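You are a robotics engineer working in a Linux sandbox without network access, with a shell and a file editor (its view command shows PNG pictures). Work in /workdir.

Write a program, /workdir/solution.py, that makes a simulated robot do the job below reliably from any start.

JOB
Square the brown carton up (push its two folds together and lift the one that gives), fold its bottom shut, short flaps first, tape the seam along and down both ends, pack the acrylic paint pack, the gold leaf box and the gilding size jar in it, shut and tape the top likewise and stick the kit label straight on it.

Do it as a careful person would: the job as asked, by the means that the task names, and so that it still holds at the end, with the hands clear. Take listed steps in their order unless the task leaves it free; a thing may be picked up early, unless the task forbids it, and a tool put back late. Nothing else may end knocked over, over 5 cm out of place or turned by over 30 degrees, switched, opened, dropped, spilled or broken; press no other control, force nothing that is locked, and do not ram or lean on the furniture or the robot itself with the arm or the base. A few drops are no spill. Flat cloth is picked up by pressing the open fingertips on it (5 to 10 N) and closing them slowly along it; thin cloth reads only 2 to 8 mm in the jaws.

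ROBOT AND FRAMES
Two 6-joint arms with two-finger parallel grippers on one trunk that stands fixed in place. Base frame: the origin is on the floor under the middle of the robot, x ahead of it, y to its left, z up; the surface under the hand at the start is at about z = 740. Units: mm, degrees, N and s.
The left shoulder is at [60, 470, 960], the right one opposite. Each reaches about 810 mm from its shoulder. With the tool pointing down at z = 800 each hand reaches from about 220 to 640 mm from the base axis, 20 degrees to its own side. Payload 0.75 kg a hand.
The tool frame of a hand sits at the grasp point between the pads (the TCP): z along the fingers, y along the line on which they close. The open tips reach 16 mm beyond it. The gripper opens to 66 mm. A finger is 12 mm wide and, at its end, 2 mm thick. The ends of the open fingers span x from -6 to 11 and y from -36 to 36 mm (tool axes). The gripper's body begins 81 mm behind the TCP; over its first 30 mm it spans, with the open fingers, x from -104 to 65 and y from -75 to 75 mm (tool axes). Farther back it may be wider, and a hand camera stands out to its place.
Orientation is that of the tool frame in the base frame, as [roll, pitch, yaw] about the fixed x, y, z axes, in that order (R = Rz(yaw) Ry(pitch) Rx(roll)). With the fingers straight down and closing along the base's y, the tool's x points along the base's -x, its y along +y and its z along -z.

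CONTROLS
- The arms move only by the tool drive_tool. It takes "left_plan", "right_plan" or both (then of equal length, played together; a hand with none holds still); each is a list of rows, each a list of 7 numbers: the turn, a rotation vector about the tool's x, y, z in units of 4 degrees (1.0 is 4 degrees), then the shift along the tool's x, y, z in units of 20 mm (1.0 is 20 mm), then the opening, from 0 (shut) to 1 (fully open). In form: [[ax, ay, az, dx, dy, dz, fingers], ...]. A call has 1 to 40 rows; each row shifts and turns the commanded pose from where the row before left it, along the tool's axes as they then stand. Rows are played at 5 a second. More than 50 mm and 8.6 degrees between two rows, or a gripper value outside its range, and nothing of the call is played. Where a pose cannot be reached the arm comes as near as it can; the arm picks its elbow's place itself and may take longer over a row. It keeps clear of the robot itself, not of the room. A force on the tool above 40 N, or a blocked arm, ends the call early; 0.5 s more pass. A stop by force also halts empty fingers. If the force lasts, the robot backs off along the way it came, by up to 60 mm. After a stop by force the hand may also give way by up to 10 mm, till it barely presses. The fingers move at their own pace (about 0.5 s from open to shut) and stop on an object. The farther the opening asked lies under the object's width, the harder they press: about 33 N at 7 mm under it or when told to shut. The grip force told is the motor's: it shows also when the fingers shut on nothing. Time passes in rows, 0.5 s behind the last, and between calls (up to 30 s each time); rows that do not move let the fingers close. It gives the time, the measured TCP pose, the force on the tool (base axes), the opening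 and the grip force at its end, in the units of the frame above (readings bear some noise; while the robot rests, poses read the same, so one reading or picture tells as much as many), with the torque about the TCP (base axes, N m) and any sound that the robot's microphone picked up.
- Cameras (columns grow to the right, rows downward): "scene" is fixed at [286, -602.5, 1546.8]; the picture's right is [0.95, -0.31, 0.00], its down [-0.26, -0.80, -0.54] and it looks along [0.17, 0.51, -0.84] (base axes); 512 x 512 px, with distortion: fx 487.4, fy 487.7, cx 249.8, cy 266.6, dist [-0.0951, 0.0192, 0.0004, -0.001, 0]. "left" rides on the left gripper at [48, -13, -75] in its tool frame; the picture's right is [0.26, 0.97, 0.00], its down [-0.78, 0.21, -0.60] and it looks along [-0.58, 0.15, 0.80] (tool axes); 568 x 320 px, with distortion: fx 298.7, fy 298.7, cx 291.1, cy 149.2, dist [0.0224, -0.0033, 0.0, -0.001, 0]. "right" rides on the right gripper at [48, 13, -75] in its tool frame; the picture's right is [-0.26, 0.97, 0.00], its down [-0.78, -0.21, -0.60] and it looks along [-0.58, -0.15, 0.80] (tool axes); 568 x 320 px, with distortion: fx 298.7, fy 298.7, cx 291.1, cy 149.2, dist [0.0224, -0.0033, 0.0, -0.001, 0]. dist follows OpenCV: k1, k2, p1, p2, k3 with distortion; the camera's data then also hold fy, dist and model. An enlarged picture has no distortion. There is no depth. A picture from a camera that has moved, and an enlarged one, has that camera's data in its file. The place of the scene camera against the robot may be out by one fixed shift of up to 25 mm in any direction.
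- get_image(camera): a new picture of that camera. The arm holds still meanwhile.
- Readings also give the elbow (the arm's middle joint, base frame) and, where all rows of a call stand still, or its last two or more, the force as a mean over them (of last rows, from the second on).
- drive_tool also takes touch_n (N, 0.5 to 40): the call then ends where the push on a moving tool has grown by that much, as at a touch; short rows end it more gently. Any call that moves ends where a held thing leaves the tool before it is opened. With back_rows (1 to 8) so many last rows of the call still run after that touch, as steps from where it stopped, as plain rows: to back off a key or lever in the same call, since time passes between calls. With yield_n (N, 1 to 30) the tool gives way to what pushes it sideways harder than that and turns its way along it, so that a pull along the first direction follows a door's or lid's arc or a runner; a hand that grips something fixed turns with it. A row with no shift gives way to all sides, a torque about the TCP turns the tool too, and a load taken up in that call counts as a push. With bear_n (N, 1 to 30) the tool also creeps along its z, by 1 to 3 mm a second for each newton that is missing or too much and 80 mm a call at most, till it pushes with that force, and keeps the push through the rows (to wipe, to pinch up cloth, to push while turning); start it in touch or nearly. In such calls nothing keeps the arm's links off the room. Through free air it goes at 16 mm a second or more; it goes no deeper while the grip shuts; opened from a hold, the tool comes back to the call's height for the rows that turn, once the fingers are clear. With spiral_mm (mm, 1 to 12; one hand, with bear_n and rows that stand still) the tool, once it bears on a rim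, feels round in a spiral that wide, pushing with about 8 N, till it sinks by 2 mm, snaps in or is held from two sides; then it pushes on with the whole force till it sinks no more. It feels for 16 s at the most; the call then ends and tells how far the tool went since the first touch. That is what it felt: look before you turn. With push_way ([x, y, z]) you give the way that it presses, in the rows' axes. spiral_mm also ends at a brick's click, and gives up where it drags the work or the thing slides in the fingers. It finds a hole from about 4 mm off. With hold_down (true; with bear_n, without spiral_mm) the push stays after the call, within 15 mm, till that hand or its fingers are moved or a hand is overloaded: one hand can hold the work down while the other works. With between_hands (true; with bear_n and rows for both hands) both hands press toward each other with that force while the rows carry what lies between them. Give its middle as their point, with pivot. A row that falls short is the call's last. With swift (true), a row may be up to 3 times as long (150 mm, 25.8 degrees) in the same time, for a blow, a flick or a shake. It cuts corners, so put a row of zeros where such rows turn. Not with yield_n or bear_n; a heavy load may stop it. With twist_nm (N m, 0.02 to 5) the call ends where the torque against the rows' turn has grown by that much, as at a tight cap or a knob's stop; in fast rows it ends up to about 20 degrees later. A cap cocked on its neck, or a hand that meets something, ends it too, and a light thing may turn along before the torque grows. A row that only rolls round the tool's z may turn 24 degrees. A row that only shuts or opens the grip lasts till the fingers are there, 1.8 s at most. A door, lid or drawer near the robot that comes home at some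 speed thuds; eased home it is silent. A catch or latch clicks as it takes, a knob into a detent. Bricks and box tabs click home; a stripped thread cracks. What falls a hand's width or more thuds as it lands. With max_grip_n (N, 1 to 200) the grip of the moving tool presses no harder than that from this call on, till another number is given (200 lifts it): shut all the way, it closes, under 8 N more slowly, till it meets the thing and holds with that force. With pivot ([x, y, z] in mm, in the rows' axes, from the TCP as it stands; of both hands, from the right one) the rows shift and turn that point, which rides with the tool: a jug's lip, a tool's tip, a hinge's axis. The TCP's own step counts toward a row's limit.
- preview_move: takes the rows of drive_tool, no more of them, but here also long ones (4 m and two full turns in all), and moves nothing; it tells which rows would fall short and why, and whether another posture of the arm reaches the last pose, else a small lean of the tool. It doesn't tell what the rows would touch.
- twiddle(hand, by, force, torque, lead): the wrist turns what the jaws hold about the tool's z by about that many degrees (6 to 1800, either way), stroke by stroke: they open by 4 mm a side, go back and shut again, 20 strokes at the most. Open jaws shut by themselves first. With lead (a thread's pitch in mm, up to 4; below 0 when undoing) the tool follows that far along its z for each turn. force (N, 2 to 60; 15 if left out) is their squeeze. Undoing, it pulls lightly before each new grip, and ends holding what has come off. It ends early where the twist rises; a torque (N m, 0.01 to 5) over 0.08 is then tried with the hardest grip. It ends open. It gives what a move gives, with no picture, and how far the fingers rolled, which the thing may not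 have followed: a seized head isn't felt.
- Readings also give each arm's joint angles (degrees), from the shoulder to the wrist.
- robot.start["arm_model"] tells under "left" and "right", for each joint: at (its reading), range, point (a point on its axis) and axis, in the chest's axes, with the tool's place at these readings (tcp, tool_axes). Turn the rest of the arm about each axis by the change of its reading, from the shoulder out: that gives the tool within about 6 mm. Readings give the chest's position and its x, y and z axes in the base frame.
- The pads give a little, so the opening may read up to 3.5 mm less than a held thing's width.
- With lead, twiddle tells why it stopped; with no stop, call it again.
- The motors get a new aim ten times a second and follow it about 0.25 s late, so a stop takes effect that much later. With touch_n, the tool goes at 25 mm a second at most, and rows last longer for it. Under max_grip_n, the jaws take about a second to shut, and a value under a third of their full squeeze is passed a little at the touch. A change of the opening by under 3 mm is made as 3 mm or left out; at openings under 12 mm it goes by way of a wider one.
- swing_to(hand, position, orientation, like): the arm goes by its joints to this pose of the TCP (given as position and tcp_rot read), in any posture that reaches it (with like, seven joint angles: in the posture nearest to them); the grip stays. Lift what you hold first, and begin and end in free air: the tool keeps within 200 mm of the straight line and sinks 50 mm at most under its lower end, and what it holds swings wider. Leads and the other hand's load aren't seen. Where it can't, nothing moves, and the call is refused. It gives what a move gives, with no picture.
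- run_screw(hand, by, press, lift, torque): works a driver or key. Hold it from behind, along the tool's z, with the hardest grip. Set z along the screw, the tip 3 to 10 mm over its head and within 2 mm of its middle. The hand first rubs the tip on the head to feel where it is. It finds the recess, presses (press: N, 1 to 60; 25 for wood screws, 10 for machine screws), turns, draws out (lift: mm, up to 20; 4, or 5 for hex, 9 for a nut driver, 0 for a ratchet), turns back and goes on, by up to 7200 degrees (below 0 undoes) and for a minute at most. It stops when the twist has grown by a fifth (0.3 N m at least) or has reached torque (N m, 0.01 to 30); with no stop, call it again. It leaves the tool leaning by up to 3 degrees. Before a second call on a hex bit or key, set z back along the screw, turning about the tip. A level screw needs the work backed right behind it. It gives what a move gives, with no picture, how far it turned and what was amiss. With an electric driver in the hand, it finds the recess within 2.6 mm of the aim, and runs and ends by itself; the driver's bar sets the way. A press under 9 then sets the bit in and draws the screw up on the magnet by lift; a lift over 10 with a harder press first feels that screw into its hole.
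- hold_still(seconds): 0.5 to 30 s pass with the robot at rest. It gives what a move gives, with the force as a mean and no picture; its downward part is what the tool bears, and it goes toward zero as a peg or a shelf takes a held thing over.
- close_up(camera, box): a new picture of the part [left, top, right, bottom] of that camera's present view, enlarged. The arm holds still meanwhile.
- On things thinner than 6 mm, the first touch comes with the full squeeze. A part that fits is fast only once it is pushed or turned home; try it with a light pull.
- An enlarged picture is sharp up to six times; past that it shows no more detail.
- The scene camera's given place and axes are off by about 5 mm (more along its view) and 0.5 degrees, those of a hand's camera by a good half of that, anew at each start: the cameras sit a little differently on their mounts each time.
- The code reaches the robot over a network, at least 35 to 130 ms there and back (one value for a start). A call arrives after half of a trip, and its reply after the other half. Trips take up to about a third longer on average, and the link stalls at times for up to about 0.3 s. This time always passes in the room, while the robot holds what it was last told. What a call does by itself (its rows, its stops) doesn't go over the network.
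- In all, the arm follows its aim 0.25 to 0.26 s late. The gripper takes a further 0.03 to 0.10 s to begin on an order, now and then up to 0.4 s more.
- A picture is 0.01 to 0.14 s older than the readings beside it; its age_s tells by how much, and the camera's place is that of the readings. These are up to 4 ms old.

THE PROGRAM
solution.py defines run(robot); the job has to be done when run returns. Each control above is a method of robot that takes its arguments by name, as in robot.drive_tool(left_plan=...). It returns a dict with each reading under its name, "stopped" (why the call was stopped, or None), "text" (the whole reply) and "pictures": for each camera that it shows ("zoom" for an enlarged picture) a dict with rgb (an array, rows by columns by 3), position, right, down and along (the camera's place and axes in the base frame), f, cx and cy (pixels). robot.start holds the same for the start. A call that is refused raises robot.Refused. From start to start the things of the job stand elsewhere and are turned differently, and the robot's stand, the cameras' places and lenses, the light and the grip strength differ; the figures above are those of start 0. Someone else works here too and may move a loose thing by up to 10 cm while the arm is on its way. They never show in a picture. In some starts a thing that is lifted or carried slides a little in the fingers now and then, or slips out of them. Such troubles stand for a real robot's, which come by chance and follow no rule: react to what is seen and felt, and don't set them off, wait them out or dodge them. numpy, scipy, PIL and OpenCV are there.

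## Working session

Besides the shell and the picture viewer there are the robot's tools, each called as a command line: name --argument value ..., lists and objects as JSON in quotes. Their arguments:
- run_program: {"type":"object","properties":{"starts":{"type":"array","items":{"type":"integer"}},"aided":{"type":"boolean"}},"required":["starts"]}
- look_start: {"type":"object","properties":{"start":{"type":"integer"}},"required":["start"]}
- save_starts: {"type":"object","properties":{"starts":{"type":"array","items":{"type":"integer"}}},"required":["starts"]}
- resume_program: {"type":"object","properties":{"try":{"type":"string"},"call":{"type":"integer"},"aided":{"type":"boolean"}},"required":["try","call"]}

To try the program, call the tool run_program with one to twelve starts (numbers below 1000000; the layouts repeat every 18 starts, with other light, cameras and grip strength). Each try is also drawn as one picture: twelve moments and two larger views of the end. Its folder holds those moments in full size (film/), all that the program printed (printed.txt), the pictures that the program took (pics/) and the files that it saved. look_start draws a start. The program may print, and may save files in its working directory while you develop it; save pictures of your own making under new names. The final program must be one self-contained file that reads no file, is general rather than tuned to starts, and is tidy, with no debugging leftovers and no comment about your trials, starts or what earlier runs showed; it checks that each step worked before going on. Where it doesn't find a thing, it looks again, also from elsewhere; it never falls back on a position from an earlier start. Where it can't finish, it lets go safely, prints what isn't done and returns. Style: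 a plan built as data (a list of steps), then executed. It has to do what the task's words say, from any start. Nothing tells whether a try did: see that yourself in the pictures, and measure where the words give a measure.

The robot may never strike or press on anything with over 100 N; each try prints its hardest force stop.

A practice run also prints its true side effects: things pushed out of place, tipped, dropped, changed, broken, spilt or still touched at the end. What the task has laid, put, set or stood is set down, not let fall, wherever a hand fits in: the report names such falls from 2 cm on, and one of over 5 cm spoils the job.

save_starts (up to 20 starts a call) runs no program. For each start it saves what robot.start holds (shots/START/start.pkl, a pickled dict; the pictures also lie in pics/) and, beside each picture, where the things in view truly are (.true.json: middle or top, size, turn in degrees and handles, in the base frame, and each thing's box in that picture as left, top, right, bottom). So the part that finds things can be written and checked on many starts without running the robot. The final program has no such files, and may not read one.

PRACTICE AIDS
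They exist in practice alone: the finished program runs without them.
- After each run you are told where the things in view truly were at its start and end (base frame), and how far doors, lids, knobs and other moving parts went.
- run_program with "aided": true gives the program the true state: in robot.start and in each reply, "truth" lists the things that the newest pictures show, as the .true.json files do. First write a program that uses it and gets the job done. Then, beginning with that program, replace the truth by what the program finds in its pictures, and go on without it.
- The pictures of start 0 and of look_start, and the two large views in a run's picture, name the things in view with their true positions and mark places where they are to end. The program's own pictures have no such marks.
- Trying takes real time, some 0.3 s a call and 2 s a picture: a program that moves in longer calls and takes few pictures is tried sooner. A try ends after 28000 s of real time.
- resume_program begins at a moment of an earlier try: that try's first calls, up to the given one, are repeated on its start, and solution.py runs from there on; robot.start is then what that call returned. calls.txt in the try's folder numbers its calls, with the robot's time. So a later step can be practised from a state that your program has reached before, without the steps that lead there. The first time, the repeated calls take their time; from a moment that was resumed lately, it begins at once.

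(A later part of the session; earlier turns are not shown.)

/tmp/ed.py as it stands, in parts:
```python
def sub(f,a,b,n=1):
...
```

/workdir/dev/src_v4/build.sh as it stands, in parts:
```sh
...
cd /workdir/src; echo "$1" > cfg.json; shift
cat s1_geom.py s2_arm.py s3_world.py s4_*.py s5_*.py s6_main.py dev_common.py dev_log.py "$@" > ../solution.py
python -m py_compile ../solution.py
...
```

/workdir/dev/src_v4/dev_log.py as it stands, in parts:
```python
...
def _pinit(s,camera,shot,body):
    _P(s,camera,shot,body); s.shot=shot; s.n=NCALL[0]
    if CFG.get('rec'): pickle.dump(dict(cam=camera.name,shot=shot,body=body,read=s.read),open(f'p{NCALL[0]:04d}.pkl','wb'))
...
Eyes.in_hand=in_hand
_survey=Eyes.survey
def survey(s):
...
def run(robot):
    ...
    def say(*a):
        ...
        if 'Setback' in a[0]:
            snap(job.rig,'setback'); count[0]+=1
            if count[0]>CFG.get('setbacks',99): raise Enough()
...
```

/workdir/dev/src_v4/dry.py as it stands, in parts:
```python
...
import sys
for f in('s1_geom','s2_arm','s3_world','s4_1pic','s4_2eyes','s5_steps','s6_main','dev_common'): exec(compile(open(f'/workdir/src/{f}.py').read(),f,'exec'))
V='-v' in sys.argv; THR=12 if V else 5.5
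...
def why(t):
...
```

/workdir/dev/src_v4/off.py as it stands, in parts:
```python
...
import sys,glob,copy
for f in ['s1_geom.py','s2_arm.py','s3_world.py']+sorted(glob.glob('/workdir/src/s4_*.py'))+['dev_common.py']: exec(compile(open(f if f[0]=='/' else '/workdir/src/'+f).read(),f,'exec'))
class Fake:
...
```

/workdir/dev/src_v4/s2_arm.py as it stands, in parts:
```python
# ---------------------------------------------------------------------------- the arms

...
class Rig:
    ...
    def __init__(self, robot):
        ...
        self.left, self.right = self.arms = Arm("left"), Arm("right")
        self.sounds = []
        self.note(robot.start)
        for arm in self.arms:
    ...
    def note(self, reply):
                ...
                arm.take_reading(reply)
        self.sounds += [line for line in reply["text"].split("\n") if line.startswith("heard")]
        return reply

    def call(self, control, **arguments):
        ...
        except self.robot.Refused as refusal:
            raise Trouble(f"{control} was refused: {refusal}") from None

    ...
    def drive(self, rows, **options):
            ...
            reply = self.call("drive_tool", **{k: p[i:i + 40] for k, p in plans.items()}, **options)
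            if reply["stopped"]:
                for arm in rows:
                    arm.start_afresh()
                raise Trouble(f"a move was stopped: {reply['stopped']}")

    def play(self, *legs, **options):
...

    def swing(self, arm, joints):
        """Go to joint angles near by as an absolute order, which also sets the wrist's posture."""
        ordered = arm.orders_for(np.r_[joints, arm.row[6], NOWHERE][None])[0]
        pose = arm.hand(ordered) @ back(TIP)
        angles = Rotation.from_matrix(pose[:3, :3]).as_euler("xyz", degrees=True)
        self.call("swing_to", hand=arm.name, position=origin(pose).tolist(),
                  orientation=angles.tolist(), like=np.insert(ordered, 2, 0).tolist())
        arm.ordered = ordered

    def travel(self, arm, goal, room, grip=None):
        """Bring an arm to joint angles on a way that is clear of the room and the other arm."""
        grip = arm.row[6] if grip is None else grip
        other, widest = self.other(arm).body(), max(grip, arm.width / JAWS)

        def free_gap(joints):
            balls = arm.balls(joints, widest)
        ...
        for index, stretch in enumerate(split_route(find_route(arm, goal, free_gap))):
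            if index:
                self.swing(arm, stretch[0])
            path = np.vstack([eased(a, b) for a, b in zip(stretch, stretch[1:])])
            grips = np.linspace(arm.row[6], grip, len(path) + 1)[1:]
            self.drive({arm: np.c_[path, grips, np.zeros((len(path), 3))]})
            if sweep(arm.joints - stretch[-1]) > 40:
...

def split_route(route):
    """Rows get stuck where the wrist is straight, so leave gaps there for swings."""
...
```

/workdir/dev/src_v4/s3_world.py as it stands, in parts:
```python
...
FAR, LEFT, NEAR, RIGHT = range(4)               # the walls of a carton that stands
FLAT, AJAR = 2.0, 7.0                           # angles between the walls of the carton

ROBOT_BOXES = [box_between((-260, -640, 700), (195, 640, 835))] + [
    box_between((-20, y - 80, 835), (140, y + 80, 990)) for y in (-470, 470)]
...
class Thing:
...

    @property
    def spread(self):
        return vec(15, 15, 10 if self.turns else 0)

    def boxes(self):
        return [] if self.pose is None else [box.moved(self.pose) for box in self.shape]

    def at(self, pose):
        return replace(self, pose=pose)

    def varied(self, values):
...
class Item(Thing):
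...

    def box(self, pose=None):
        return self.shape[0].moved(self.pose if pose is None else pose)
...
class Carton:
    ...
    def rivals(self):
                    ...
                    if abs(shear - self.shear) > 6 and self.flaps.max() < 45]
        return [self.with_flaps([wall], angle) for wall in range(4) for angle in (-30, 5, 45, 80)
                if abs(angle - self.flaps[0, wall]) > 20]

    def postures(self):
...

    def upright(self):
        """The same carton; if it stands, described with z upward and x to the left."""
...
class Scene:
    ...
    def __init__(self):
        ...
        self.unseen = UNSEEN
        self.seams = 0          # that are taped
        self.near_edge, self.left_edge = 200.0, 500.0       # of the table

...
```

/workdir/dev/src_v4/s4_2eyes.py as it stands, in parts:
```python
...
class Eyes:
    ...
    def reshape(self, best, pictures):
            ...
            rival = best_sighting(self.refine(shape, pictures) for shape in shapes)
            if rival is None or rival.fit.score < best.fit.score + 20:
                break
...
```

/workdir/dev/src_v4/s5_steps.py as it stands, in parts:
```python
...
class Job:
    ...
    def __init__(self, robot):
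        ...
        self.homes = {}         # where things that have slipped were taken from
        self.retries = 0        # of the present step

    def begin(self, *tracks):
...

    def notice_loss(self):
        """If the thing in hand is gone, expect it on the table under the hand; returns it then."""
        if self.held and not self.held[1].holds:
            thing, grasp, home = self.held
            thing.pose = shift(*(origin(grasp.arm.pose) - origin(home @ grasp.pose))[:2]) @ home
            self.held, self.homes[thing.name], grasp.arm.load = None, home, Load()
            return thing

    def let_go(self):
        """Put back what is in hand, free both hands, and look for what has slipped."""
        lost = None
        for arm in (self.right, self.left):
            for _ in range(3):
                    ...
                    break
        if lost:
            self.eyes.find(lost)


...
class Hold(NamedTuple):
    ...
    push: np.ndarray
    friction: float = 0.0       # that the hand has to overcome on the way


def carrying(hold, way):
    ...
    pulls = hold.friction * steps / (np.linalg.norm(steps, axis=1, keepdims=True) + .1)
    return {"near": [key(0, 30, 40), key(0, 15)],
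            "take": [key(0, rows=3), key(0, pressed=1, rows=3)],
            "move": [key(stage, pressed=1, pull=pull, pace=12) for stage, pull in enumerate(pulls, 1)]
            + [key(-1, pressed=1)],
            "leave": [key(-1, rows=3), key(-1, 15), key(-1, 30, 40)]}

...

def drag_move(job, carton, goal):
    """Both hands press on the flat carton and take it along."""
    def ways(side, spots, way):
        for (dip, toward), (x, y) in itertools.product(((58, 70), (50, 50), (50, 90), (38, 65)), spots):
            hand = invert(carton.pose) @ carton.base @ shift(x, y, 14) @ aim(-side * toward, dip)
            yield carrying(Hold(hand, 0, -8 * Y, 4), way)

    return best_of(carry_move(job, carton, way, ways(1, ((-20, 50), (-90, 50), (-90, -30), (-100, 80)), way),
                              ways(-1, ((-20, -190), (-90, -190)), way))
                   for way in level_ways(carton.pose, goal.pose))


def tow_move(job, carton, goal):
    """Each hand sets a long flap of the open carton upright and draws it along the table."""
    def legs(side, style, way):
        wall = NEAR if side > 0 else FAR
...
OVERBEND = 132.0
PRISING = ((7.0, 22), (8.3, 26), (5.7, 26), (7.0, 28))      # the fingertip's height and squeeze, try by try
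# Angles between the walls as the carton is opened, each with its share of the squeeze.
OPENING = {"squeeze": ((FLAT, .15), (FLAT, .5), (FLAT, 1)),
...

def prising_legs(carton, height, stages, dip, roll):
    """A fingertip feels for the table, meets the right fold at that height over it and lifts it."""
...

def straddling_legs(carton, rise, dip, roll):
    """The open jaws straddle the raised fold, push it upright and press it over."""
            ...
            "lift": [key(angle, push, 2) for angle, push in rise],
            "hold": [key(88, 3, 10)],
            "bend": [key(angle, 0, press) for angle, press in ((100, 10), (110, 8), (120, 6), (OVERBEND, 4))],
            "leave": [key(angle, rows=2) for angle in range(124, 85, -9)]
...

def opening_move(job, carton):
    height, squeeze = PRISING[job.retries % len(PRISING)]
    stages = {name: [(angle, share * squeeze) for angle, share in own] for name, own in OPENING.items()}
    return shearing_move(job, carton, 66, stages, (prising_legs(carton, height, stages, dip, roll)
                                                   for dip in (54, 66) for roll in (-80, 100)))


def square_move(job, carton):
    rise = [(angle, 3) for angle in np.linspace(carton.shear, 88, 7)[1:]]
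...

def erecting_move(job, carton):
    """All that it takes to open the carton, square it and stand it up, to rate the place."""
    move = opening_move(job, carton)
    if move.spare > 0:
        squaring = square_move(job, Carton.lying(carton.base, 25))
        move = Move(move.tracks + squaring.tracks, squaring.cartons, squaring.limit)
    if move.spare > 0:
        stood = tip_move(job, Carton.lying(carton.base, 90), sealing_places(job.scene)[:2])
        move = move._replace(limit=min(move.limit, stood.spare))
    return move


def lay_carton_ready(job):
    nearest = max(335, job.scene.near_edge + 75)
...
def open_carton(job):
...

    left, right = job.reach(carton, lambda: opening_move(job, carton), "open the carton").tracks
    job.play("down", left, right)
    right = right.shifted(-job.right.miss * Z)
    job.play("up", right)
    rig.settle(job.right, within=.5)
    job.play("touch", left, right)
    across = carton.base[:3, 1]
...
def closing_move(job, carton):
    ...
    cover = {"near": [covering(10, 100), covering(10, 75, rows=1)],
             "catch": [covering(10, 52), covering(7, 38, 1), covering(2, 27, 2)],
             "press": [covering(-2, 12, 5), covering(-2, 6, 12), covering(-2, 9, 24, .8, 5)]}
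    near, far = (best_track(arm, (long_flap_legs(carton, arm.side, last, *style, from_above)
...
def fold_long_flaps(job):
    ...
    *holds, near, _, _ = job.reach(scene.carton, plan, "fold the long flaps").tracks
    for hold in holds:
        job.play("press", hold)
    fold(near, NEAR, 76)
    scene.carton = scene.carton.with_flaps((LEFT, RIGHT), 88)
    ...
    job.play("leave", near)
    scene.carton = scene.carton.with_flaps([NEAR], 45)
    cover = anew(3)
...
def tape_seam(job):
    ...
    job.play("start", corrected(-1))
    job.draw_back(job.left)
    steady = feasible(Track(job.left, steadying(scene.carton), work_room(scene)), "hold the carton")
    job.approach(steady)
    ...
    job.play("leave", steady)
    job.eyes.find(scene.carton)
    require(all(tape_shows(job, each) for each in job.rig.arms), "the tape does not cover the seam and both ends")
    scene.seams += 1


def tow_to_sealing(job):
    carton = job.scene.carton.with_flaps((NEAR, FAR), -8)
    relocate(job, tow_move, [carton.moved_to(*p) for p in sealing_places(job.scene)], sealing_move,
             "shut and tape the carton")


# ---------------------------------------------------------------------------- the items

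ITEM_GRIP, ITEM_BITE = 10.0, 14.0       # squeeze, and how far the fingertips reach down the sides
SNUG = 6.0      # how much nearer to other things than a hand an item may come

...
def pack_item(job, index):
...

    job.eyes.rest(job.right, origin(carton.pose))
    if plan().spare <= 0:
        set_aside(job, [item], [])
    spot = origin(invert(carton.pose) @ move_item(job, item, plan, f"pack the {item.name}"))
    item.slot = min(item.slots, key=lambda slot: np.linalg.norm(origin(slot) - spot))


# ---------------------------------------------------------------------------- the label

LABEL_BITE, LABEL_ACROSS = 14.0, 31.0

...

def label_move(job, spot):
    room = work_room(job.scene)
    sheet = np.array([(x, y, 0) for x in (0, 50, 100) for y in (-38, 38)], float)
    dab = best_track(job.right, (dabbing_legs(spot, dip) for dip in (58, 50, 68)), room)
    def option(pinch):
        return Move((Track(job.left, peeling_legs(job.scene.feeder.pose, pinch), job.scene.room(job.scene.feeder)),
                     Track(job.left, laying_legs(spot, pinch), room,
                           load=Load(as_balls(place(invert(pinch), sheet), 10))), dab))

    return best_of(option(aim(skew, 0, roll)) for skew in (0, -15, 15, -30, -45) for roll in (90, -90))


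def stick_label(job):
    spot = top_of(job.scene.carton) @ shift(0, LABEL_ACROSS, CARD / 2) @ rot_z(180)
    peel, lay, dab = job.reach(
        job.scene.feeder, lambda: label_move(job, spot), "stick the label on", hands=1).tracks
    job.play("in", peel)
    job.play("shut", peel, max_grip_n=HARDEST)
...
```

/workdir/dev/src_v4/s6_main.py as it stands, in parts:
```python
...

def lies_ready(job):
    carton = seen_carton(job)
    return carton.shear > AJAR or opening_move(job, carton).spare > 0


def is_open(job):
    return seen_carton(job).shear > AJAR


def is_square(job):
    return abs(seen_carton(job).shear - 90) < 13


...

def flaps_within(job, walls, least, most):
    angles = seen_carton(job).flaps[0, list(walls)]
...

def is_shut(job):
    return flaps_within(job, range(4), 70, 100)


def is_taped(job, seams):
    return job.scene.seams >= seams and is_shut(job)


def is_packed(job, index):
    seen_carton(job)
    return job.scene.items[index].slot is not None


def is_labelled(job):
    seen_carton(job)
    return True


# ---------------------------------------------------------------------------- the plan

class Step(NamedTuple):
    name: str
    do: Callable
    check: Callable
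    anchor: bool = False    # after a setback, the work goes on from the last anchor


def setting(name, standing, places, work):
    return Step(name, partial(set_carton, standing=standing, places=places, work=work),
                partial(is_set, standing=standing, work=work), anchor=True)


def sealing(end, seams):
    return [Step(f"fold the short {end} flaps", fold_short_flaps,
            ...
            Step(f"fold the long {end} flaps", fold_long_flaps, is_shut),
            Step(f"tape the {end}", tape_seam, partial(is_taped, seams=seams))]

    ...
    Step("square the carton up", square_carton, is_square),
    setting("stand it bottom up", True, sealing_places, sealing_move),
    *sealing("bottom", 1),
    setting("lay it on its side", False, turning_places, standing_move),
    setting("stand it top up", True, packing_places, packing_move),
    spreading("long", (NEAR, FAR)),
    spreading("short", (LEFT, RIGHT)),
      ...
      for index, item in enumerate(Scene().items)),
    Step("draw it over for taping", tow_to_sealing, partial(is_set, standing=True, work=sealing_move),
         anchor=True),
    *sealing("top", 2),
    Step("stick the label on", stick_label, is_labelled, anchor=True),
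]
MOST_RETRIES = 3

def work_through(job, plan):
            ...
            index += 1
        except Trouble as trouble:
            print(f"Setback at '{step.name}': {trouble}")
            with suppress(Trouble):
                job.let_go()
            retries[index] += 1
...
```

```bash
cd /workdir/src; cat > /tmp/e1.py <<'E'
exec(open('/tmp/ed.py').read())
f='s5_steps.py'
# opening with a steep finger
sub(f,'''PRISING = ((7.0, 22), (8.3, 26), (5.7, 26), (7.0, 28))      # the fingertip's height and squeeze, try by try
''','''PRISING = ((82, 22), (88, 26), (76, 28))    # the finger's slope and its squeeze, try by try
GAPING = 15.0       # angle between the walls from which the jaws fit round the raised fold
''')
between(f,'def prising_legs','def straddling_legs','''def prising_legs(carton, stages, dip, roll):
    """A fingertip feels for the table and lifts the right fold. The finger stands so steeply that its
    back meets the upper layer of card and cannot ride over it."""
    base = carton.base

    def key(angle=carton.shear, push=0, press=0, off=0, up=0, **how):
        low = np.interp(angle, (11, 30), (-2.2, 2))
        spot = shift(0, -LENGTH / 2 - 2 - off - WIDTH * cos(angle), low + WIDTH * sin(angle) + up)
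        return Key(base @ spot @ aim(80, np.interp(angle, (11, 45), (dip, 54)), roll), 0,
                   push * base[:3, 1] - press * Z, **how)

    last = stages["ease"][-1][0]
    return {"near": [key(FLAT, off=20, up=60), key(FLAT, off=20, up=12)],
            "down": [key(FLAT, off=18, up=-3, rows=4), key(FLAT, press=3, off=18, up=-3, rows=2)],
            "touch": [key(off=-1, rows=8)],
            **{name: [key(*stage, rows=3) for stage in own] for name, own in stages.items()},
            "leave": [key(last, off=16, rows=3), key(last, off=30, up=40), key(last, off=30, up=90)]}


''')
between(f,'def opening_move','def square_move','''def opening_move(job, carton):
    dip, squeeze = PRISING[job.retries % len(PRISING)]
    stages = {name: [(max(angle, carton.shear), share * squeeze) for angle, share in own]
              for name, own in OPENING.items()}
    return shearing_move(job, carton, 66, stages, (prising_legs(carton, stages, dip, roll) for roll in (-80, 100)))


''')
between(f,'def erecting_move','def lay_carton_ready','''def erecting_move(job, carton):
    """All that it still takes to open the carton, square it and stand it up, to rate the place."""
    move = opening_move(job, carton) if carton.shear < GAPING else Move(())
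    if move.spare > 0:
        squaring = square_move(job, Carton.lying(carton.base, max(carton.shear, 22)))
        move = Move(move.tracks + squaring.tracks, squaring.cartons, squaring.limit)
    if move.spare > 0:
        stood = tip_move(job, Carton.lying(carton.base, 90), sealing_places(job.scene)[:2])
        move = move._replace(limit=min(move.limit, stood.spare))
    return move


''')
sub(f,'''    right = right.shifted(-job.right.miss * Z)
    job.play("up", right)
    rig.settle(job.right, within=.5)
''','''    right = right.shifted(-job.right.miss * Z)
''')
sub(f,'''    left, right = job.reach(carton, lambda: opening_move(job, carton), "open the carton").tracks
''','''    if carton.shear >= GAPING:
        return
    left, right = job.reach(carton, lambda: opening_move(job, carton), "open the carton").tracks
''')
sub(f,'''            "hold": [key(88, 3, 10)],
            "bend": [key(angle, 0, press) for angle, press in ((100, 10), (110, 8), (120, 6), (OVERBEND, 4))],''',
'''            "hold": [key(88, 3, 22)],
            "bend": [key(angle, 0, press) for angle, press in ((100, 20), (110, 15), (120, 9), (OVERBEND, 4))],''')
# dragging a carton that gapes
sub(f,'''    friction: float = 0.0       # that the hand has to overcome on the way
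''','''    friction: float = 0.0       # that the hand has to overcome on the way
    give: float = 0.0           # how far the carton yields before the hand holds it
''')
sub(f,'''    return {"near": [key(0, 30, 40), key(0, 15)],
            "take": [key(0, rows=3), key(0, pressed=1, rows=3)],''','''    return {"near": [key(0, hold.give + 30, 40), key(0, hold.give + 15)],
            "take": [key(0, pace=6), key(0, pressed=1, rows=3)],''')
sub(f,'''key(-1, 15), key(-1, 30, 40)]}''','''key(-1, hold.give + 15, pace=15), key(-1, hold.give + 30, 40)]}''')
between(f,'def drag_move','def tow_move','''def drag_move(job, carton, goal):
    """Both hands press the lying carton flat and take it along."""
    flat, give = Carton.lying(carton.base, FLAT), WIDTH * sin(carton.shear - FLAT)

    def ways(side, spots, way):
        for (dip, toward), (x, y) in itertools.product(((58, 70), (50, 50), (50, 90), (38, 65)), spots):
            hand = invert(flat.pose) @ flat.base @ shift(x, y, 14) @ aim(-side * toward, dip)
            yield carrying(Hold(hand, 0, -8 * Y, 4, give), way)

    return best_of(carry_move(job, flat, way, ways(1, ((-20, 50), (-90, 50), (-90, -30), (-100, 80)), way),
                              ways(-1, ((-20, -190), (-90, -190)), way))
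                   for way in level_ways(flat.pose, goal.pose))


''')
# covering without sideways stress
sub(f,'''             "catch": [covering(10, 52), covering(7, 38, 1), covering(2, 27, 2)],
             "press": [covering(-2, 12, 5), covering(-2, 6, 12), covering(-2, 9, 24, .8, 5)]}''',
'''             "catch": [covering(10, 52), covering(10, 38, 1), covering(8, 27, 2, .94)],
             "press": [covering(6, 12, 5, .84), covering(5, 6, 12, .78), covering(5, 9, 24, .78, 5)]}''')
sub(f,'''    for hold in holds:
        job.play("press", hold)
''','''    job.holds_flaps = True
    for hold in holds:
        job.play("press", hold)
''')
sub(f,'scene.carton.with_flaps([NEAR], 45)','scene.carton.with_flaps([NEAR], SPRUNG)')
sub(f,'''        self.retries = 0        # of the present step
''','''        self.holds_flaps = False    # which spring open when they are let go
        self.retries = 0        # of the present step
''')
sub(f,'''        if lost:
            self.eyes.find(lost)
''','''        if self.holds_flaps:
            self.scene.carton, self.holds_flaps = self.scene.carton.sprung(), False
        if lost:
            self.eyes.find(lost)
''')
sub(f,'''    job.draw_back(job.left)
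    steady''','''    job.holds_flaps = False
    job.draw_back(job.left)
    steady''')
sub(f,'''    job.eyes.find(scene.carton)
    require(all(tape_shows(job, each) for each in job.rig.arms), "the tape does not cover the seam and both ends")
    scene.seams += 1
''','''

def return_gun(job):
    """A gun that has slipped out of the hand is taken back to its place."""
    if job.scene.gun.name in job.homes:
        take_gun(job, GUN_DIPS[-1])
        job.put_back()
''')
between(f,'def tow_to_sealing','# ------------','''def tow_to_sealing(job):
    """Flaps that are stuck down offer no hold, so then the carton is taken by its ends."""
    carton, mover = job.scene.carton, lift_move
    if carton.flaps[0, [NEAR, FAR]].max() < 65:
        carton, mover = carton.with_flaps((NEAR, FAR), -8), tow_move
    relocate(job, mover, [carton.moved_to(*p) for p in sealing_places(job.scene)], sealing_move,
             "shut and tape the carton")


''')
sub(f,'''def stick_label(job):
    spot = top_of(job.scene.carton) @ shift(0, LABEL_ACROSS, CARD / 2) @ rot_z(180)
''','''def label_spot(carton):
    return top_of(carton) @ shift(0, LABEL_ACROSS, CARD / 2) @ rot_z(180)


def label_skew(job):
    """By how many degrees the label on the carton is turned; None if there is none."""
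    label = Thing("kit label", [LABEL], pose=label_spot(job.scene.carton))
    for picture in job.eyes.inspect(job.left, origin(label.pose), Z):
        result = fit([picture], lambda values: label.varied(values).boxes(), label.spread,
                     (30, 20, 12, 7, 4, 3), BACKDROP)
        if result.sure:
            return result.values[2]


def stick_label(job):
    require(not job.retries or label_skew(job) is None, "the label is on, but askew")
    spot = label_spot(job.scene.carton)
''')
sub(f,'''

# ---------------------------------------------------------------------------- the label''','''

def item_shows(job, item):
    """Whether the item's top, and not the carton's floor, shows in its slot."""
    top = job.scene.carton.pose @ item.slot @ shift(z=item.size[2])
    shares = np.linspace(-.25, .25, 5)
    points = place(top, [(x, y, 0) for x in shares * item.size[0] for y in shares * item.size[1]])
    return any((picture.shares("card", points[None]) < .5).mean() > .3
               for picture in job.eyes.inspect(job.left, origin(top), Z))


# ---------------------------------------------------------------------------- the label''')
s=open('/workdir/src/'+f).read().rstrip('\n')+'''


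def clear_hands(job):
    for arm in job.rig.arms:
        job.eyes.rest(arm, origin(job.scene.carton.pose))


'''
open('/workdir/src/'+f,'w').write(s)

f='s3_world.py'
sub(f,'''FLAT, AJAR = 2.0, 7.0                           # angles between the walls of the carton
''','''FLAT, AJAR = 2.0, 7.0                           # angles between the walls of the carton
SPRUNG = 45.0                                   # to which a folded long flap springs back
''')
sub(f,'''        return [self.with_flaps([wall], angle) for wall in range(4) for angle in (-30, 5, 45, 80)
                if abs(angle - self.flaps[0, wall]) > 20]
''','''        free = [[NEAR], [FAR], [NEAR, FAR]] + [[LEFT], [RIGHT]] * bool(self.flaps[0, [NEAR, FAR]].max() < 30)
        return [self.with_flaps(walls, angle) for walls in free for angle in (-30, 5, SPRUNG, 85)
                if np.abs(angle - self.flaps[0, walls]).min() > 20]
''')
sub(f,'''    def upright(self):''','''    def sprung(self):
        return self.with_flaps((NEAR, FAR), np.minimum(self.flaps[0, [NEAR, FAR]], SPRUNG))

    def upright(self):''')
sub(f,'''        self.seams = 0          # that are taped
''','')
f='s4_2eyes.py'
sub(f,'''            if rival is None or rival.fit.score < best.fit.score + 20:''','''            if rival is None or rival.fit.score < best.fit.score + max(20, (best.fit.shown - best.fit.matched) / 2):''')

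f='s2_arm.py'
between(f,'    def swing(self','    def travel','''    def swing(self, arm, joints):
        """Go to joint angles near by as an absolute order, which also sets the wrist's posture."""
        row, ordered = arm.row, arm.orders_for(np.r_[joints, arm.row[6], NOWHERE][None])[0]
        pose = arm.hand(ordered) @ back(TIP)
        angles = Rotation.from_matrix(pose[:3, :3]).as_euler("xyz", degrees=True)
        try:
            reply = self.call("swing_to", hand=arm.name, position=origin(pose).tolist(),
                              orientation=angles.tolist(), like=np.insert(ordered, 2, 0).tolist())
        except Refusal:
            arm.row = row
            raise
        arm.ordered = ordered
        check_stop(reply, [arm])

''')
sub(f,'''            if reply["stopped"]:
                for arm in rows:
                    arm.start_afresh()
                raise Trouble(f"a move was stopped: {reply['stopped']}")
''','''            check_stop(reply, rows)
''')
sub(f,'raise Trouble(f"{control} was refused','raise Refusal(f"{control} was refused')
sub(f,'''            if index:
                self.swing(arm, stretch[0])
            path = np.vstack([eased(a, b) for a, b in zip(stretch, stretch[1:])])
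''','''            if index:
                with suppress(Refusal):
                    self.swing(arm, stretch[0])
            path = np.vstack([eased(a, b) for a, b in zip([arm.row[:6]] + stretch[1:], stretch[1:])])
''')
sub(f,'''def split_route(route):''','''def check_stop(reply, arms):
    if reply["stopped"]:
        for arm in arms:
            arm.start_afresh()
        raise Trouble(f"a move was stopped: {reply['stopped']}")


def split_route(route):''')
sub(f,'''        self.sounds = []
''','')
sub(f,'''        self.sounds += [line for line in reply["text"].split("\\n") if line.startswith("heard")]
''','')

f='s6_main.py'
sub(f,'''    return carton.shear > AJAR or opening_move(job, carton).spare > 0
''','''    return is_squared(carton) or erecting_move(job, carton).spare > 0
''')
sub(f,'''    return seen_carton(job).shear > AJAR
''','''    return seen_carton(job).shear >= GAPING
''')
sub(f,'''def is_square(job):
    return abs(seen_carton(job).shear - 90) < 13
''','''def is_square(job):
    return is_squared(seen_carton(job))
''')
sub(f,'''def lies_ready(job):''','''def is_squared(carton):
    return abs(carton.shear - 90) < 13


def lies_ready(job):''')
between(f,'def is_shut','# ------------','''def is_shut(job):
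    """Whether all flaps are down; a hand that holds them has to bear on both sides of the seam."""
    if not flaps_within(job, range(4), 70, 100):
        return False
    _, across, up = place(invert(top_of(job.scene.carton)), origin(job.left.pose))
    return job.left.is_free or (abs(across) < 19 and 0 < up < 20)


def is_taped(job):
    return is_shut(job) and not job.holds_flaps and all(tape_shows(job, arm) for arm in job.rig.arms)


def gun_is_back(job):
    return job.held is None and job.scene.gun.name not in job.homes


def is_packed(job, index):
    seen_carton(job)
    item = job.scene.items[index]
    return item.slot is not None and item_shows(job, item)


def is_labelled(job):
    seen_carton(job)
    skew = label_skew(job)
    return skew is not None and abs(skew) < 10


def hands_are_clear(job):
    return all(gaps(arm.body(), job.scene.boxes()) > 20 for arm in job.rig.arms)


''')
sub(f,'def sealing(end, seams):','def sealing(end):')
sub(f,'''partial(is_taped, seams=seams))]''','''is_taped),
            Step("have the tape gun back in its place", return_gun, gun_is_back, anchor=True)]''')
sub(f,'sealing("bottom", 1)','sealing("bottom")')
sub(f,'sealing("top", 2)','sealing("top")')
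sub(f,'''is_labelled, anchor=True),
''','''is_labelled, anchor=True),
    Step("take the hands clear", clear_hands, hands_are_clear, anchor=True),
''')
E
python /tmp/e1.py; grep -n -A6 "class Trouble" s1_geom.py; sed -n 1,65p dry.py | cut -c1-200
```

```text
21:class Trouble(Exception):
22-    """Something did not go as planned."""
23-
24-
25-class NoWay(Trouble):
26-    """An arm cannot get to where it is wanted."""
27-
"""planning dry run: python dry.py layouts [-v]"""
import sys
for f in('s1_geom','s2_arm','s3_world','s4_1pic','s4_2eyes','s5_steps','s6_main','dev_common'): exec(compile(open(f'/workdir/src/{f}.py').read(),f,'exec'))
V='-v' in sys.argv; THR=12 if V else 5.5
class Fake:
    class Refused(Exception): pass
    def __init__(s,n): s.start=pickle.load(open(f'/workdir/shots/{n}/start.pkl','rb'))
ROWS=[0]; NEAR_ARMS=[99,'']; STEP=['']
def drive(self,rows,**o):
    n=len(next(iter(rows.values()))); ROWS[0]+=n+3
    B=[a.balls(rows[a][:,:6],rows[a][:,6]) if a in rows else a.body()[None] for a in self.arms]
    g=ball_gaps(*B).min()
    if g<NEAR_ARMS[0]: NEAR_ARMS[:]=g,STEP[0]+'/'+LEG[0]
    if g<8: LOG.append(f'ARMS {STEP[0][:12]}/{LEG[0]} {g:.0f}')
    for a,r in rows.items():
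        if np.abs(r[0,:6]-a.row[:6]).max()>36: print('   !! jump',STEP[0],a.name,a.row[:6],r[0,:6])
        a.row=r[-1].copy(); a.read=a.row[:6].copy(); a.width=max(a.row[6]*JAWS,0)
        if a.row[6]==0: a.width=3
tape_shows=lambda *a:True
LEG=['']; _pl=Rig.play
def _play(s,*l,**o): LEG[0]=l[0].name+l[0].arm.name[0]; _pl(s,*l,**o); LEG[0]+='+'
Rig.play=_play
_req=require
def require(c,m):
    if 'slipped off' not in m and 'have missed the' not in m: _req(c,m)
Eyes.in_hand=lambda s,t,a,g:Sighting(t.at(a.pose@invert(g)),Fit(0,99,99,0))
def _sw(s,arm,j): arm.row=np.r_[j,arm.row[6],0,0,0]; arm.read=j.copy(); LOG.append('X'+arm.name[0]) if V else 0
Rig.swing=_sw
Grasp.holds=True; Rig.drive=drive; Rig.wait=lambda s,t:None
for k in('find','confirm','update'): setattr(Eyes,k,lambda s,*a,**k:True)
_T=Track.__init__
def _init(s,arm,legs,room,*a,**k): s.room=room; _T(s,arm,legs,room,*a,**k)
Track.__init__=_init
def why(t):
    if t.rows is None: return t.arm.name[0]+':reach'
    Q=t.rows[:,:6]; js=joint_spare(Q)
    leg=lambda i:next(n for n,sp in t.spans.items() if i<sp[-1].stop)
    if js<=t.spare+.01:
        m=np.minimum(Q-JOINT_LOW-3,JOINT_HIGH-Q-3); m[:,2]=Q[:,2]-22; m[:,4]=np.minimum(m[:,4],np.abs(Q[:,4])-5); m[1:]=np.minimum(m[1:],35-np.abs(np.diff(Q,axis=0))); i,j=np.unravel_index(m.argmin(),
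        return f'{t.arm.name[0]}:q{j+1}={Q[i,j]:.0f}@{leg(i)}'
    B=t.balls(); i=t.room.gaps(B).argmin(); b=B[i,FIRST_FOREARM_BALL:]; D=np.array([x.distance(b[:,:3])-b[:,3] for x in t.room.boxes]); k,j=np.unravel_index(D.argmin(),D.shape)
    if D.min()-3>t.spare+.01: return f'{t.arm.name[0]}:table@{leg(i)}'
    return f'{t.arm.name[0]}:box{origin(t.room.boxes[k].pose).round().astype(int)}ball{j}@{leg(i)}'
_f=feasible; LOG=[]
def feasible(o,what):
    if o is not None and (V or o.spare<THR):
        m=f'{STEP[0][:11]}/{what[:6]}: {o.spare:.0f}'+''.join(' '+why(t) for t in getattr(o,'tracks',[o]) if t.spare<THR)+(f' lim {o.limit:.0f}' if getattr(o,'limit',99)<THR else '')
        if m not in LOG and not (m.startswith('pack') and o.spare>2.5 and not V): LOG.append(m)
    return _f(o,what)
_sa=set_aside
def set_aside(job,items,moves): LOG.append('ASIDE@'+STEP[0][:9]); _sa(job,items,moves)
def make(n):
    job=Job(Fake(n)); Eyes.survey=lambda s:fill_scene(s.scene,n); return job
def dry(n,upto=99):
    job=make(n); t0=time.time(); ROWS[0]=0; NEAR_ARMS[:]=99,''; LOG.clear(); places=[]
    for st in PLAN[:upto]:
        STEP[0]=st.name; t=time.time()
        try: st.do(job); require(st.check(job),'check')
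        except Trouble as e: print(n,'FAIL',st.name,e,LOG); return job
        c=job.scene.carton
        if 'ready' in st.name: places.append((*origin(c.base if c.shear<45 else c.pose)[:2].round().astype(int).tolist(),round(heading(c.pose))))
        if V: print(f'{st.name:30s} {time.time()-t:.1f}s',show(c),LOG); LOG.clear()
    print(n,f'ok {time.time()-t0:.0f}s sim {ROWS[0]/5:.0f}s arms {NEAR_ARMS[0]:.0f} ({NEAR_ARMS[1]})',places,LOG); return job
if __name__=='__main__' and len(sys.argv)>1:
    for n in (range(18) if sys.argv[1]=='all' else map(int,sys.argv[1].split(','))): dry(n)
```

```bash
cd /workdir/src; cat > /tmp/e2.py <<'E'
exec(open('/tmp/ed.py').read())
sub('s1_geom.py','''class NoWay(Trouble):''','''class Refusal(Trouble):
    """The robot has refused a call."""


class NoWay(Trouble):''')
f='s3_world.py'
sub(f,'''    def box(self, pose=None):''','''    def settle_in(self, carton, pose):
        """Count the item as packed, in the slot that is nearest to that pose."""
        spot = origin(invert(carton.pose) @ pose)
        self.pose, self.slot = None, min(self.slots, key=lambda slot: np.linalg.norm(origin(slot) - spot))

    def box(self, pose=None):''')
sub(f,'''    @property
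    def spread(self):
        """How far a look''','''    @property
    def stands_on_bottom(self):
        return self.stands and self.flaps[1].min() > 60

    def is_under(self, point):
        return (np.abs(place(invert(self.pose), point)[:2]) < (LENGTH / 2, WIDTH / 2)).all()

    @property
    def spread(self):
        """How far a look''')
f='s5_steps.py'
between(f,'    def notice_loss','    def let_go','''    def notice_loss(self):
        """If the thing in hand is gone, expect it under the hand; returns it if that is on the table."""
        if not self.held or self.held[1].holds:
            return None
        (thing, grasp, home), carton = self.held, self.scene.carton
        thing.pose = shift(*(origin(grasp.arm.pose) - origin(home @ grasp.pose))[:2]) @ home
        self.held, self.homes[thing.name], grasp.arm.load = None, home, Load()
        if isinstance(thing, Item) and carton.stands_on_bottom and carton.is_under(origin(thing.pose)):
            return thing.settle_in(carton, thing.pose)
        return thing

''')
sub(f,'''    spot = origin(invert(carton.pose) @ move_item(job, item, plan, f"pack the {item.name}"))
    item.slot = min(item.slots, key=lambda slot: np.linalg.norm(origin(slot) - spot))
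''','''    item.settle_in(carton, move_item(job, item, plan, f"pack the {item.name}"))
''')
sub(f,'''    job.eyes.rest(job.right, origin(carton.pose))
    if plan''','''    if item.pose is None:
        job.eyes.discover([item])
        item.slot = None
    job.eyes.rest(job.right, origin(carton.pose))
    if plan''')
f='s6_main.py'
sub(f,'''def flaps_within''','''def is_turned(job):
    return is_set(job, False, standing_move) or job.scene.carton.stands_on_bottom


def is_top_up(job):
    return is_set(job, True, packing_move) and job.scene.carton.stands_on_bottom


def flaps_within''')
between(f,'def setting(','def sealing(','')
sub(f,'''    setting("stand it bottom up", True, sealing_places, sealing_move),
''','''    Step("stand it bottom up", partial(set_carton, standing=True, places=sealing_places, work=sealing_move),
         stands_for_sealing, anchor=True),
''')
sub(f,'''    setting("lay it on its side", False, turning_places, standing_move),
    setting("stand it top up", True, packing_places, packing_move),
''','''    Step("lay it on its side", partial(set_carton, standing=False, places=turning_places, work=standing_move),
         is_turned, anchor=True),
    Step("stand it top up", partial(set_carton, standing=True, places=packing_places, work=packing_move),
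         is_top_up),
''')
sub(f,'''tow_to_sealing, partial(is_set, standing=True, work=sealing_move),
         anchor=True),''','''tow_to_sealing, stands_for_sealing, anchor=True),''')
sub(f,'''def is_turned''','''def stands_for_sealing(job):
    return is_set(job, True, sealing_move)


def is_turned''')
sub(f,'''        except Trouble as trouble:''','''        except (Trouble, ValueError) as trouble:''')
sub(f,'''            with suppress(Trouble):
                job.let_go()''','''            with suppress(Trouble, ValueError):
                job.let_go()''')
sub('dry.py','tape_shows=lambda *a:True','tape_shows=item_shows=lambda *a:True; label_skew=lambda j:0')
sub('dev_log.py','''            snap(job.rig,'setback')''','''            if not isinstance(sys.exc_info()[1],Trouble): log(traceback.format_exc(limit=-4))
            snap(job.rig,'setback')''')
sub('dev_log.py','''_survey=Eyes.survey''','''def told(name):
    old=globals()[name]
    def new(job,*a): n=NCALL[0]; r=old(job,*a); log(f'    {n:4d} {name} {r} ({NCALL[0]-n} calls)'); cv2.imwrite(f'look_{n:04d}_{name}.jpg',SHOTS[-1]['rgb'][...,::-1]); return r
    globals()[name]=new
told('tape_shows'); told('item_shows'); told('label_skew')
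_survey=Eyes.survey''')
sub('dev_log.py','s.shot=shot; s.n=NCALL[0]','s.shot=shot; s.n=NCALL[0]; SHOTS[:]=[shot]')
E
python /tmp/e2.py; cat /tmp/dall.sh; T=560 /tmp/dall.sh 0,4,6,8 1,3,9,12
```

```text
cd /workdir/src; export OMP_NUM_THREADS=1 OPENBLAS_NUM_THREADS=1
(timeout ${T:-560} python -u dry.py ${1:-0,1,2,3,4,5,6,7,8} > /tmp/d1.txt 2>&1 &  timeout ${T:-560} python -u dry.py ${2:-9,10,11,12,13,14,15,16,17} > /tmp/d2.txt 2>&1; wait); cat /tmp/d1.txt /tmp/d2.txt
0 ok 45s sim 855s arms -15 (tape the bottom/finishr) [(375, -130, -90)] ['lay the fla/square: 5 lim 5', 'ASIDE@lay the f', 'ASIDE@lay the f', 'ARMS tape the bot/finishr -15', 'stand it to/turn t: 5 l:table@move', 'ASIDE@stand it ', 'ARMS fold the lon/foldl 7', 'ARMS tape the top/finishr -15']
4 ok 45s sim 816s arms -15 (tape the bottom/finishr) [(393, -130, -90)] ['lay the fla/square: 5 lim 5', 'ASIDE@lay the f', 'ASIDE@lay the f', 'square the /square: 5 lim 5', 'ARMS tape the bot/finishr -15', 'ARMS fold the lon/foldl 7', 'ARMS tape the top/finishr -15']
6 ok 28s sim 767s arms -15 (tape the bottom/finishr) [(390, -130, -90)] ['ARMS tape the bot/finishr -15', 'ARMS fold the lon/foldl 7', 'ARMS tape the top/finishr -15']
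8 ok 34s sim 796s arms -15 (tape the bottom/finishr) [(375, -120, -90)] ['lay the fla/square: 5 lim 5', 'ASIDE@lay the f', 'ARMS tape the bot/finishr -15', 'pack the gi/pack t: 1 l:box[555 140 815]ball37@shut l:box[238 -20 875]ball23@open', 'ARMS fold the lon/foldl 7', 'ARMS tape the top/finishr -15']
1 ok 74s sim 808s arms -15 (tape the top/finishr) [(415, -150, -90)] ['ARMS tape the bot/finishr -15', 'stand it to/turn t: 5 l:table@move lim 5', 'ASIDE@stand it ', 'ASIDE@stand it ', 'draw it ove/shut a: 2 lim 2', 'ARMS fold the lon/foldl 7', 'ARMS tape the top/finishr -15']
3 ok 80s sim 834s arms -15 (tape the top/finishr) [(375, -130, -90)] ['lay the fla/square: 5 lim 5', 'ASIDE@lay the f', 'ASIDE@lay the f', 'square the /square: 5 lim 5', 'ARMS tape the bot/finishr -15', 'ARMS fold the lon/foldl 7', 'ARMS tape the top/finishr -15']
9 FAIL stick the label on no room or reach to stick the label on ['lay the fla/square: 5 l:table@take lim 5', 'ASIDE@lay the f', 'ASIDE@lay the f', 'lay the fla/square: 5 l:q2=62@take', 'ARMS tape the bot/finishr -15', 'ARMS fold the lon/foldl 7', 'ARMS tape the top/finishr -15', 'stick the l/stick : -0 l:box[ 432 -115  792]ball7@near']
12 ok 122s sim 819s arms -15 (tape the bottom/finishr) [(375, -180, -90)] ['ARMS tape the bot/finishr -15', 'lay it on i/turn t: 5 lim 5', 'ASIDE@lay it on', 'ASIDE@lay it on', 'pack the ac/pack t: 1 l:box[581  40 777]ball54@in l:box[420  -4 792]ball22@open', 'ARMS fold the lon/foldl 7', 'ARMS tape the top/finishr -15']
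```

```bash
cd /workdir/src; export OMP_NUM_THREADS=1; cat > /tmp/t9.py <<'E'
exec(open('/workdir/src/dry.py').read().split("if __name__")[0])
for n in (9,12,1):
  job=make(n); job.eyes.survey(); sc=job.scene
  for it in sc.items: it.pose=None
  print(n,origin(sc.feeder.pose),heading(sc.feeder.pose))
  for place_ in ((370,-145,126),(375,-130,120)):
    sc.carton=Carton(shift(z=800),90,np.full((2,4),90.)).moved_to(*place_)
    spot=label_spot(sc.carton); room=work_room(sc); sheet=np.array([(x, y, 0) for x in (0, 50, 100) for y in (-38, 38)], float)
    for skew in (15,0,-15,-30,-45,-60):
        out=[]
        for roll in (90,-90):
            p=aim(skew,0,roll)
            for t in (Track(job.left, peeling_legs(sc.feeder.pose, p), sc.room(sc.feeder)),Track(job.left, laying_legs(spot, p), room,load=Load(as_balls(place(invert(p), sheet), 10)))):
                out.append(f'{t.spare:.0f} '+(why(t) if t.spare<5 else ''))
        print('  ',place_,skew,out)
    if n!=9: break
E
python /tmp/t9.py
```

```text
9 [609.3  38.4 740. ] 31.0
   (370, -145, 126) 15 ['-inf l:reach', '-inf l:reach', '-inf l:reach', '-inf l:reach']
   (370, -145, 126) 0 ['-inf l:reach', '-inf l:reach', '-inf l:reach', '-inf l:reach']
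   (370, -145, 126) -15 ['-inf l:reach', '-inf l:reach', '-inf l:reach', '-inf l:reach']
   (370, -145, 126) -30 ['-11 l:box[ 432 -100  792]ball7@near', '-inf l:reach', '-11 l:box[ 432 -100  792]ball20@near', '-inf l:reach']
   (370, -145, 126) -45 ['-7 l:box[ 401 -122  843]ball7@near', '-inf l:reach', '-7 l:box[ 401 -122  843]ball20@near', '-inf l:reach']
   (370, -145, 126) -60 ['1 l:box[ 432 -100  792]ball7@near', '-inf l:reach', '1 l:box[ 432 -100  792]ball20@near', '-inf l:reach']
   (375, -130, 120) 15 ['-inf l:reach', '-inf l:reach', '-inf l:reach', '-inf l:reach']
   (375, -130, 120) 0 ['-inf l:reach', '-inf l:reach', '-inf l:reach', '-inf l:reach']
   (375, -130, 120) -15 ['-inf l:reach', '-inf l:reach', '-inf l:reach', '-inf l:reach']
   (375, -130, 120) -30 ['-15 l:box[ 409 -111  843]ball29@in', '-inf l:reach', '-15 l:box[ 409 -111  843]ball29@in', '-inf l:reach']
   (375, -130, 120) -45 ['-12 l:box[441 -92 792]ball7@near', '-inf l:reach', '-12 l:box[441 -92 792]ball20@near', '-inf l:reach']
   (375, -130, 120) -60 ['-12 l:box[441 -92 792]ball7@near', '-inf l:reach', '-12 l:box[441 -92 792]ball20@near', '-inf l:reach']
12 [581.  40. 740.] 0.0
   (370, -145, 126) 15 ['-inf l:reach', '-inf l:reach', '-inf l:reach', '-inf l:reach']
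   (370, -145, 126) 0 ['-2 l:box[ 401 -122  843]ball23@in', '-inf l:reach', '0 l:box[ 432 -100  792]ball22@near', '-inf l:reach']
   (370, -145, 126) -15 ['1 l:box[ 401 -122  843]ball23@in', '-inf l:reach', '11 ', '-inf l:reach']
   (370, -145, 126) -30 ['-2 l:q4=-71@peel', '-inf l:reach', '-2 l:q4=109@peel', '-inf l:reach']
   (370, -145, 126) -45 ['11 ', '-inf l:reach', '-49 l:q6=221@peel', '-inf l:reach']
   (370, -145, 126) -60 ['12 ', '-inf l:reach', '12 ', '-inf l:reach']
1 [671.2  63.7 740. ] -14.0
   (370, -145, 126) 15 ['-inf l:reach', '-inf l:reach', '-inf l:reach', '-inf l:reach']
   (370, -145, 126) 0 ['12 ', '-inf l:reach', '12 ', '-inf l:reach']
   (370, -145, 126) -15 ['-18 l:q4=-57@peel', '-inf l:reach', '-18 l:q4=123@peel', '-inf l:reach']
   (370, -145, 126) -30 ['12 ', '-inf l:reach', '12 ', '-inf l:reach']
   (370, -145, 126) -45 ['12 ', '-inf l:reach', '12 ', '-inf l:reach']
   (370, -145, 126) -60 ['4 l:q2=63@peel', '-inf l:reach', '4 l:q2=63@peel', '-inf l:reach']
```

```bash
cd /workdir/src; cat > /tmp/e3.py <<'E'
exec(open('/tmp/ed.py').read())
f='s5_steps.py'
sub(f,'''def label_move(job, spot):
    room = work_room(job.scene)
''','''def label_spot(carton):
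    return top_of(carton) @ shift(0, LABEL_ACROSS, CARD / 2) @ rot_z(180)


def label_move(job, carton):
    scene, spot = job.scene, label_spot(carton)
    room, by_feeder = work_room(scene), Room(scene.boxes(carton, scene.feeder) + carton.boxes())
''')
sub(f,'''Track(job.left, peeling_legs(job.scene.feeder.pose, pinch), job.scene.room(job.scene.feeder))''','''Track(job.left, peeling_legs(scene.feeder.pose, pinch), by_feeder)''')
sub(f,'''invert(pinch), sheet), 10))), dab))''','''invert(pinch), sheet), 10))), dab), (carton,))''')
between(f,'''    return best_of(option(aim(skew, 0, roll))''','def label_skew','''    return best_of(option(aim(skew, 0, roll)) for skew in (0, -15, 15, -30, -45, -60) for roll in (90, -90))


def make_room_for_label(job):
    scene = job.scene
    job.eyes.find(scene.feeder)
    if label_move(job, scene.carton).spare < 2:
        places = itertools.product((-170, -200, -130, -230), (0, -30, 30), (126, 115))
        relocate(job, lift_move, [scene.carton.moved_to(max(370, scene.near_edge + 100) + x, y, toward)
                                  for y, x, toward in places], label_move, "get at the label")


''')
sub(f,'''    spot = label_spot(job.scene.carton)
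    peel, lay, dab = job.reach(
        job.scene.feeder, lambda: label_move(job, spot), "stick the label on", hands=1).tracks
''','''    peel, lay, dab = job.reach(
        job.scene.feeder, lambda: label_move(job, job.scene.carton), "stick the label on", hands=1).tracks
''')
sub('s6_main.py','''    Step("stick the label on", stick_label, is_labelled, anchor=True),
''','''    Step("make room for the label", make_room_for_label, partial(is_set, standing=True, work=label_move),
         anchor=True),
    Step("stick the label on", stick_label, is_labelled),
''')
E
python /tmp/e3.py; grep -n "label_spot" s5_steps.py;  T=560 /tmp/dall.sh 9,10,14 7,11,15
```

```text
1055:def label_spot(carton):
1060:    scene, spot = job.scene, label_spot(carton)
1084:    label = Thing("kit label", [LABEL], pose=label_spot(job.scene.carton))
9 ok 47s sim 815s arms -15 (tape the bottom/finishr) [(395, -130, -90)] ['lay the fla/square: 5 l:table@take lim 5', 'ASIDE@lay the f', 'ASIDE@lay the f', 'lay the fla/square: 5 l:q2=62@take', 'ARMS tape the bot/finishr -15', 'ARMS fold the lon/foldl 7', 'ARMS tape the top/finishr -15', 'stick the l/stick : 5 l:q5=-10@peel l:q2=62@lay']
10 ok 49s sim 804s arms -15 (tape the top/finishr) [(393, -120, -90)] ['lay the fla/square: 5 lim 5', 'ASIDE@lay the f', 'ARMS tape the bot/finishr -15', 'ARMS fold the lon/foldl 7', 'ARMS tape the top/finishr -15']
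14 ok 91s sim 819s arms -15 (tape the top/finishr) [(387, -130, -90)] ['lay the fla/square: 5 l:table@move lim 5', 'ASIDE@lay the f', 'ASIDE@lay the f', 'lay the fla/set th: 4 l:q2=63@in', 'ARMS tape the bot/finishr -15', 'ARMS fold the lon/foldl 7', 'ARMS tape the top/finishr -15']
7 ok 103s sim 794s arms -15 (tape the bottom/finishr) [(387, -50, -78)] ['lay the fla/square: 5 lim 5', 'ASIDE@lay the f', 'ARMS tape the bot/finishr -15', 'ARMS fold the lon/foldl 7', 'ARMS tape the top/finishr -15']
11 ok 282s sim 836s arms -15 (tape the bottom/finishr) [(375, -90, -102)] ['lay the fla/square: 1 l:q5=-6@move lim 1', 'ASIDE@lay the f', 'ASIDE@lay the f', 'square the /square: 2 lim 2', 'ARMS tape the bot/finishr -15', 'ARMS fold the lon/foldl 7', 'ARMS tape the top/finishr -15', 'stick the l/stick : 5 l:q5=-10@peel']
15 FAIL pack the gilding size jar no room or reach to set the gilding size jar aside ['lay the fla/square: 5 lim 5', 'ASIDE@lay the f', 'ARMS tape the bot/finishr -15', 'pack the ac/pack t: 0 l:box[309 104 871]ball22@lift l:box[410  -4 792]ball22@open', 'ASIDE@pack the ', 'pack the gi/set th: -1 l:q6=173@near']
```

```bash
cd /workdir/src; export OMP_NUM_THREADS=1; cat > /tmp/t15.py <<'E'
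exec(open('/workdir/src/dry.py').read().split("if __name__")[0])
job=dry(15); sc=job.scene; print(show(sc.carton),sc.near_edge,sc.left_edge)
for t in sc.things()[1:]: print(t.name,origin(t.pose),heading(t.pose))
it=sc.items[2]
for g in item_grasps(job.left,it,tilts=(0,14,-14,26,-26,40,-40)):
    t=item_pick(sc,it,g); print(g.pose[:3,2],round(t.spare,1),why(t))
print([(round(t.spare,1),why(t)) for g,t in slot_puts(job,sc.carton,it,it.slots)])
E
python /tmp/t15.py | cut -c1-900
```

```text
15 FAIL pack the gilding size jar no room or reach to set the gilding size jar aside ['lay the fla/square: 5 lim 5', 'ASIDE@lay the f', 'ARMS tape the bot/finishr -15', 'pack the ac/pack t: 0 l:box[309 104 871]ball22@lift l:box[410  -4 792]ball22@open', 'ASIDE@pack the ', 'pack the gi/set th: -1 l:q6=173@near']
up [335.  -20.  792.2] az 102.0 tilt 0 sh 90 fl [-32. -32. -32. -32.] [90. 90. 90. 90.] 262 400
tape gun [ 470.7 -576.   769. ] 13.000000000000005
label feeder [581.  40. 740.] 0.0
leaflet [ 712. -175.  740.] 0.0
gilding size jar [450.  48. 740.] -143.0
[ 0.  0. -1.] -2.3 l:q6=174@lift
[ 0.2  0.  -1. ] -12.4 l:box[430   0 875]ball27@in
[-0.2  0.  -1. ] -1.0 l:q6=173@near
[ 0.4  0.  -0.9] -2.1 l:q2=69@in
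[-0.4  0.  -0.9] -2.1 l:q2=69@in
[ 0.6  0.  -0.8] -1.7 l:q5=3@in
[-0.6  0.  -0.8] -1.7 l:q5=-3@in
[(-inf, 'l:reach'), (-inf, 'l:reach'), (-inf, 'l:reach'), (np.float64(-2.1), 'l:box[430   0 875]ball24@open'), (np.float64(0.6), 'l:box[240 -40 875]ball23@open'), (-inf, 'l:reach'), (-inf, 'l:reach'), (np.float64(9.0), 'l:box[410  -4 792]ball66@open'), (np.float64(-16.7), 'l:box[240 -40 875]ball23@down'), (-inf, 'l:reach'), (np.float64(-14.5), 'l:box[430   0 875]ball21@down'), (np.float64(-12.8), 'l:box[430   0 875]ball26@open'), (-inf, 'l:reach'), (np.float64(-2.8), 'l:box[430   0 875]ball24@open'), (np.float64(0.6), 'l:box[240 -40 875]ball23@open'), (-inf, 'l:reach'), (-inf, 'l:reach'), (np.float64(7.1), 'l:box[326  20 761]ball34@open'), (np.float64(-16.7), 'l:box[240 -40 875]ball23@down'), (-inf, 'l:reach')]
```

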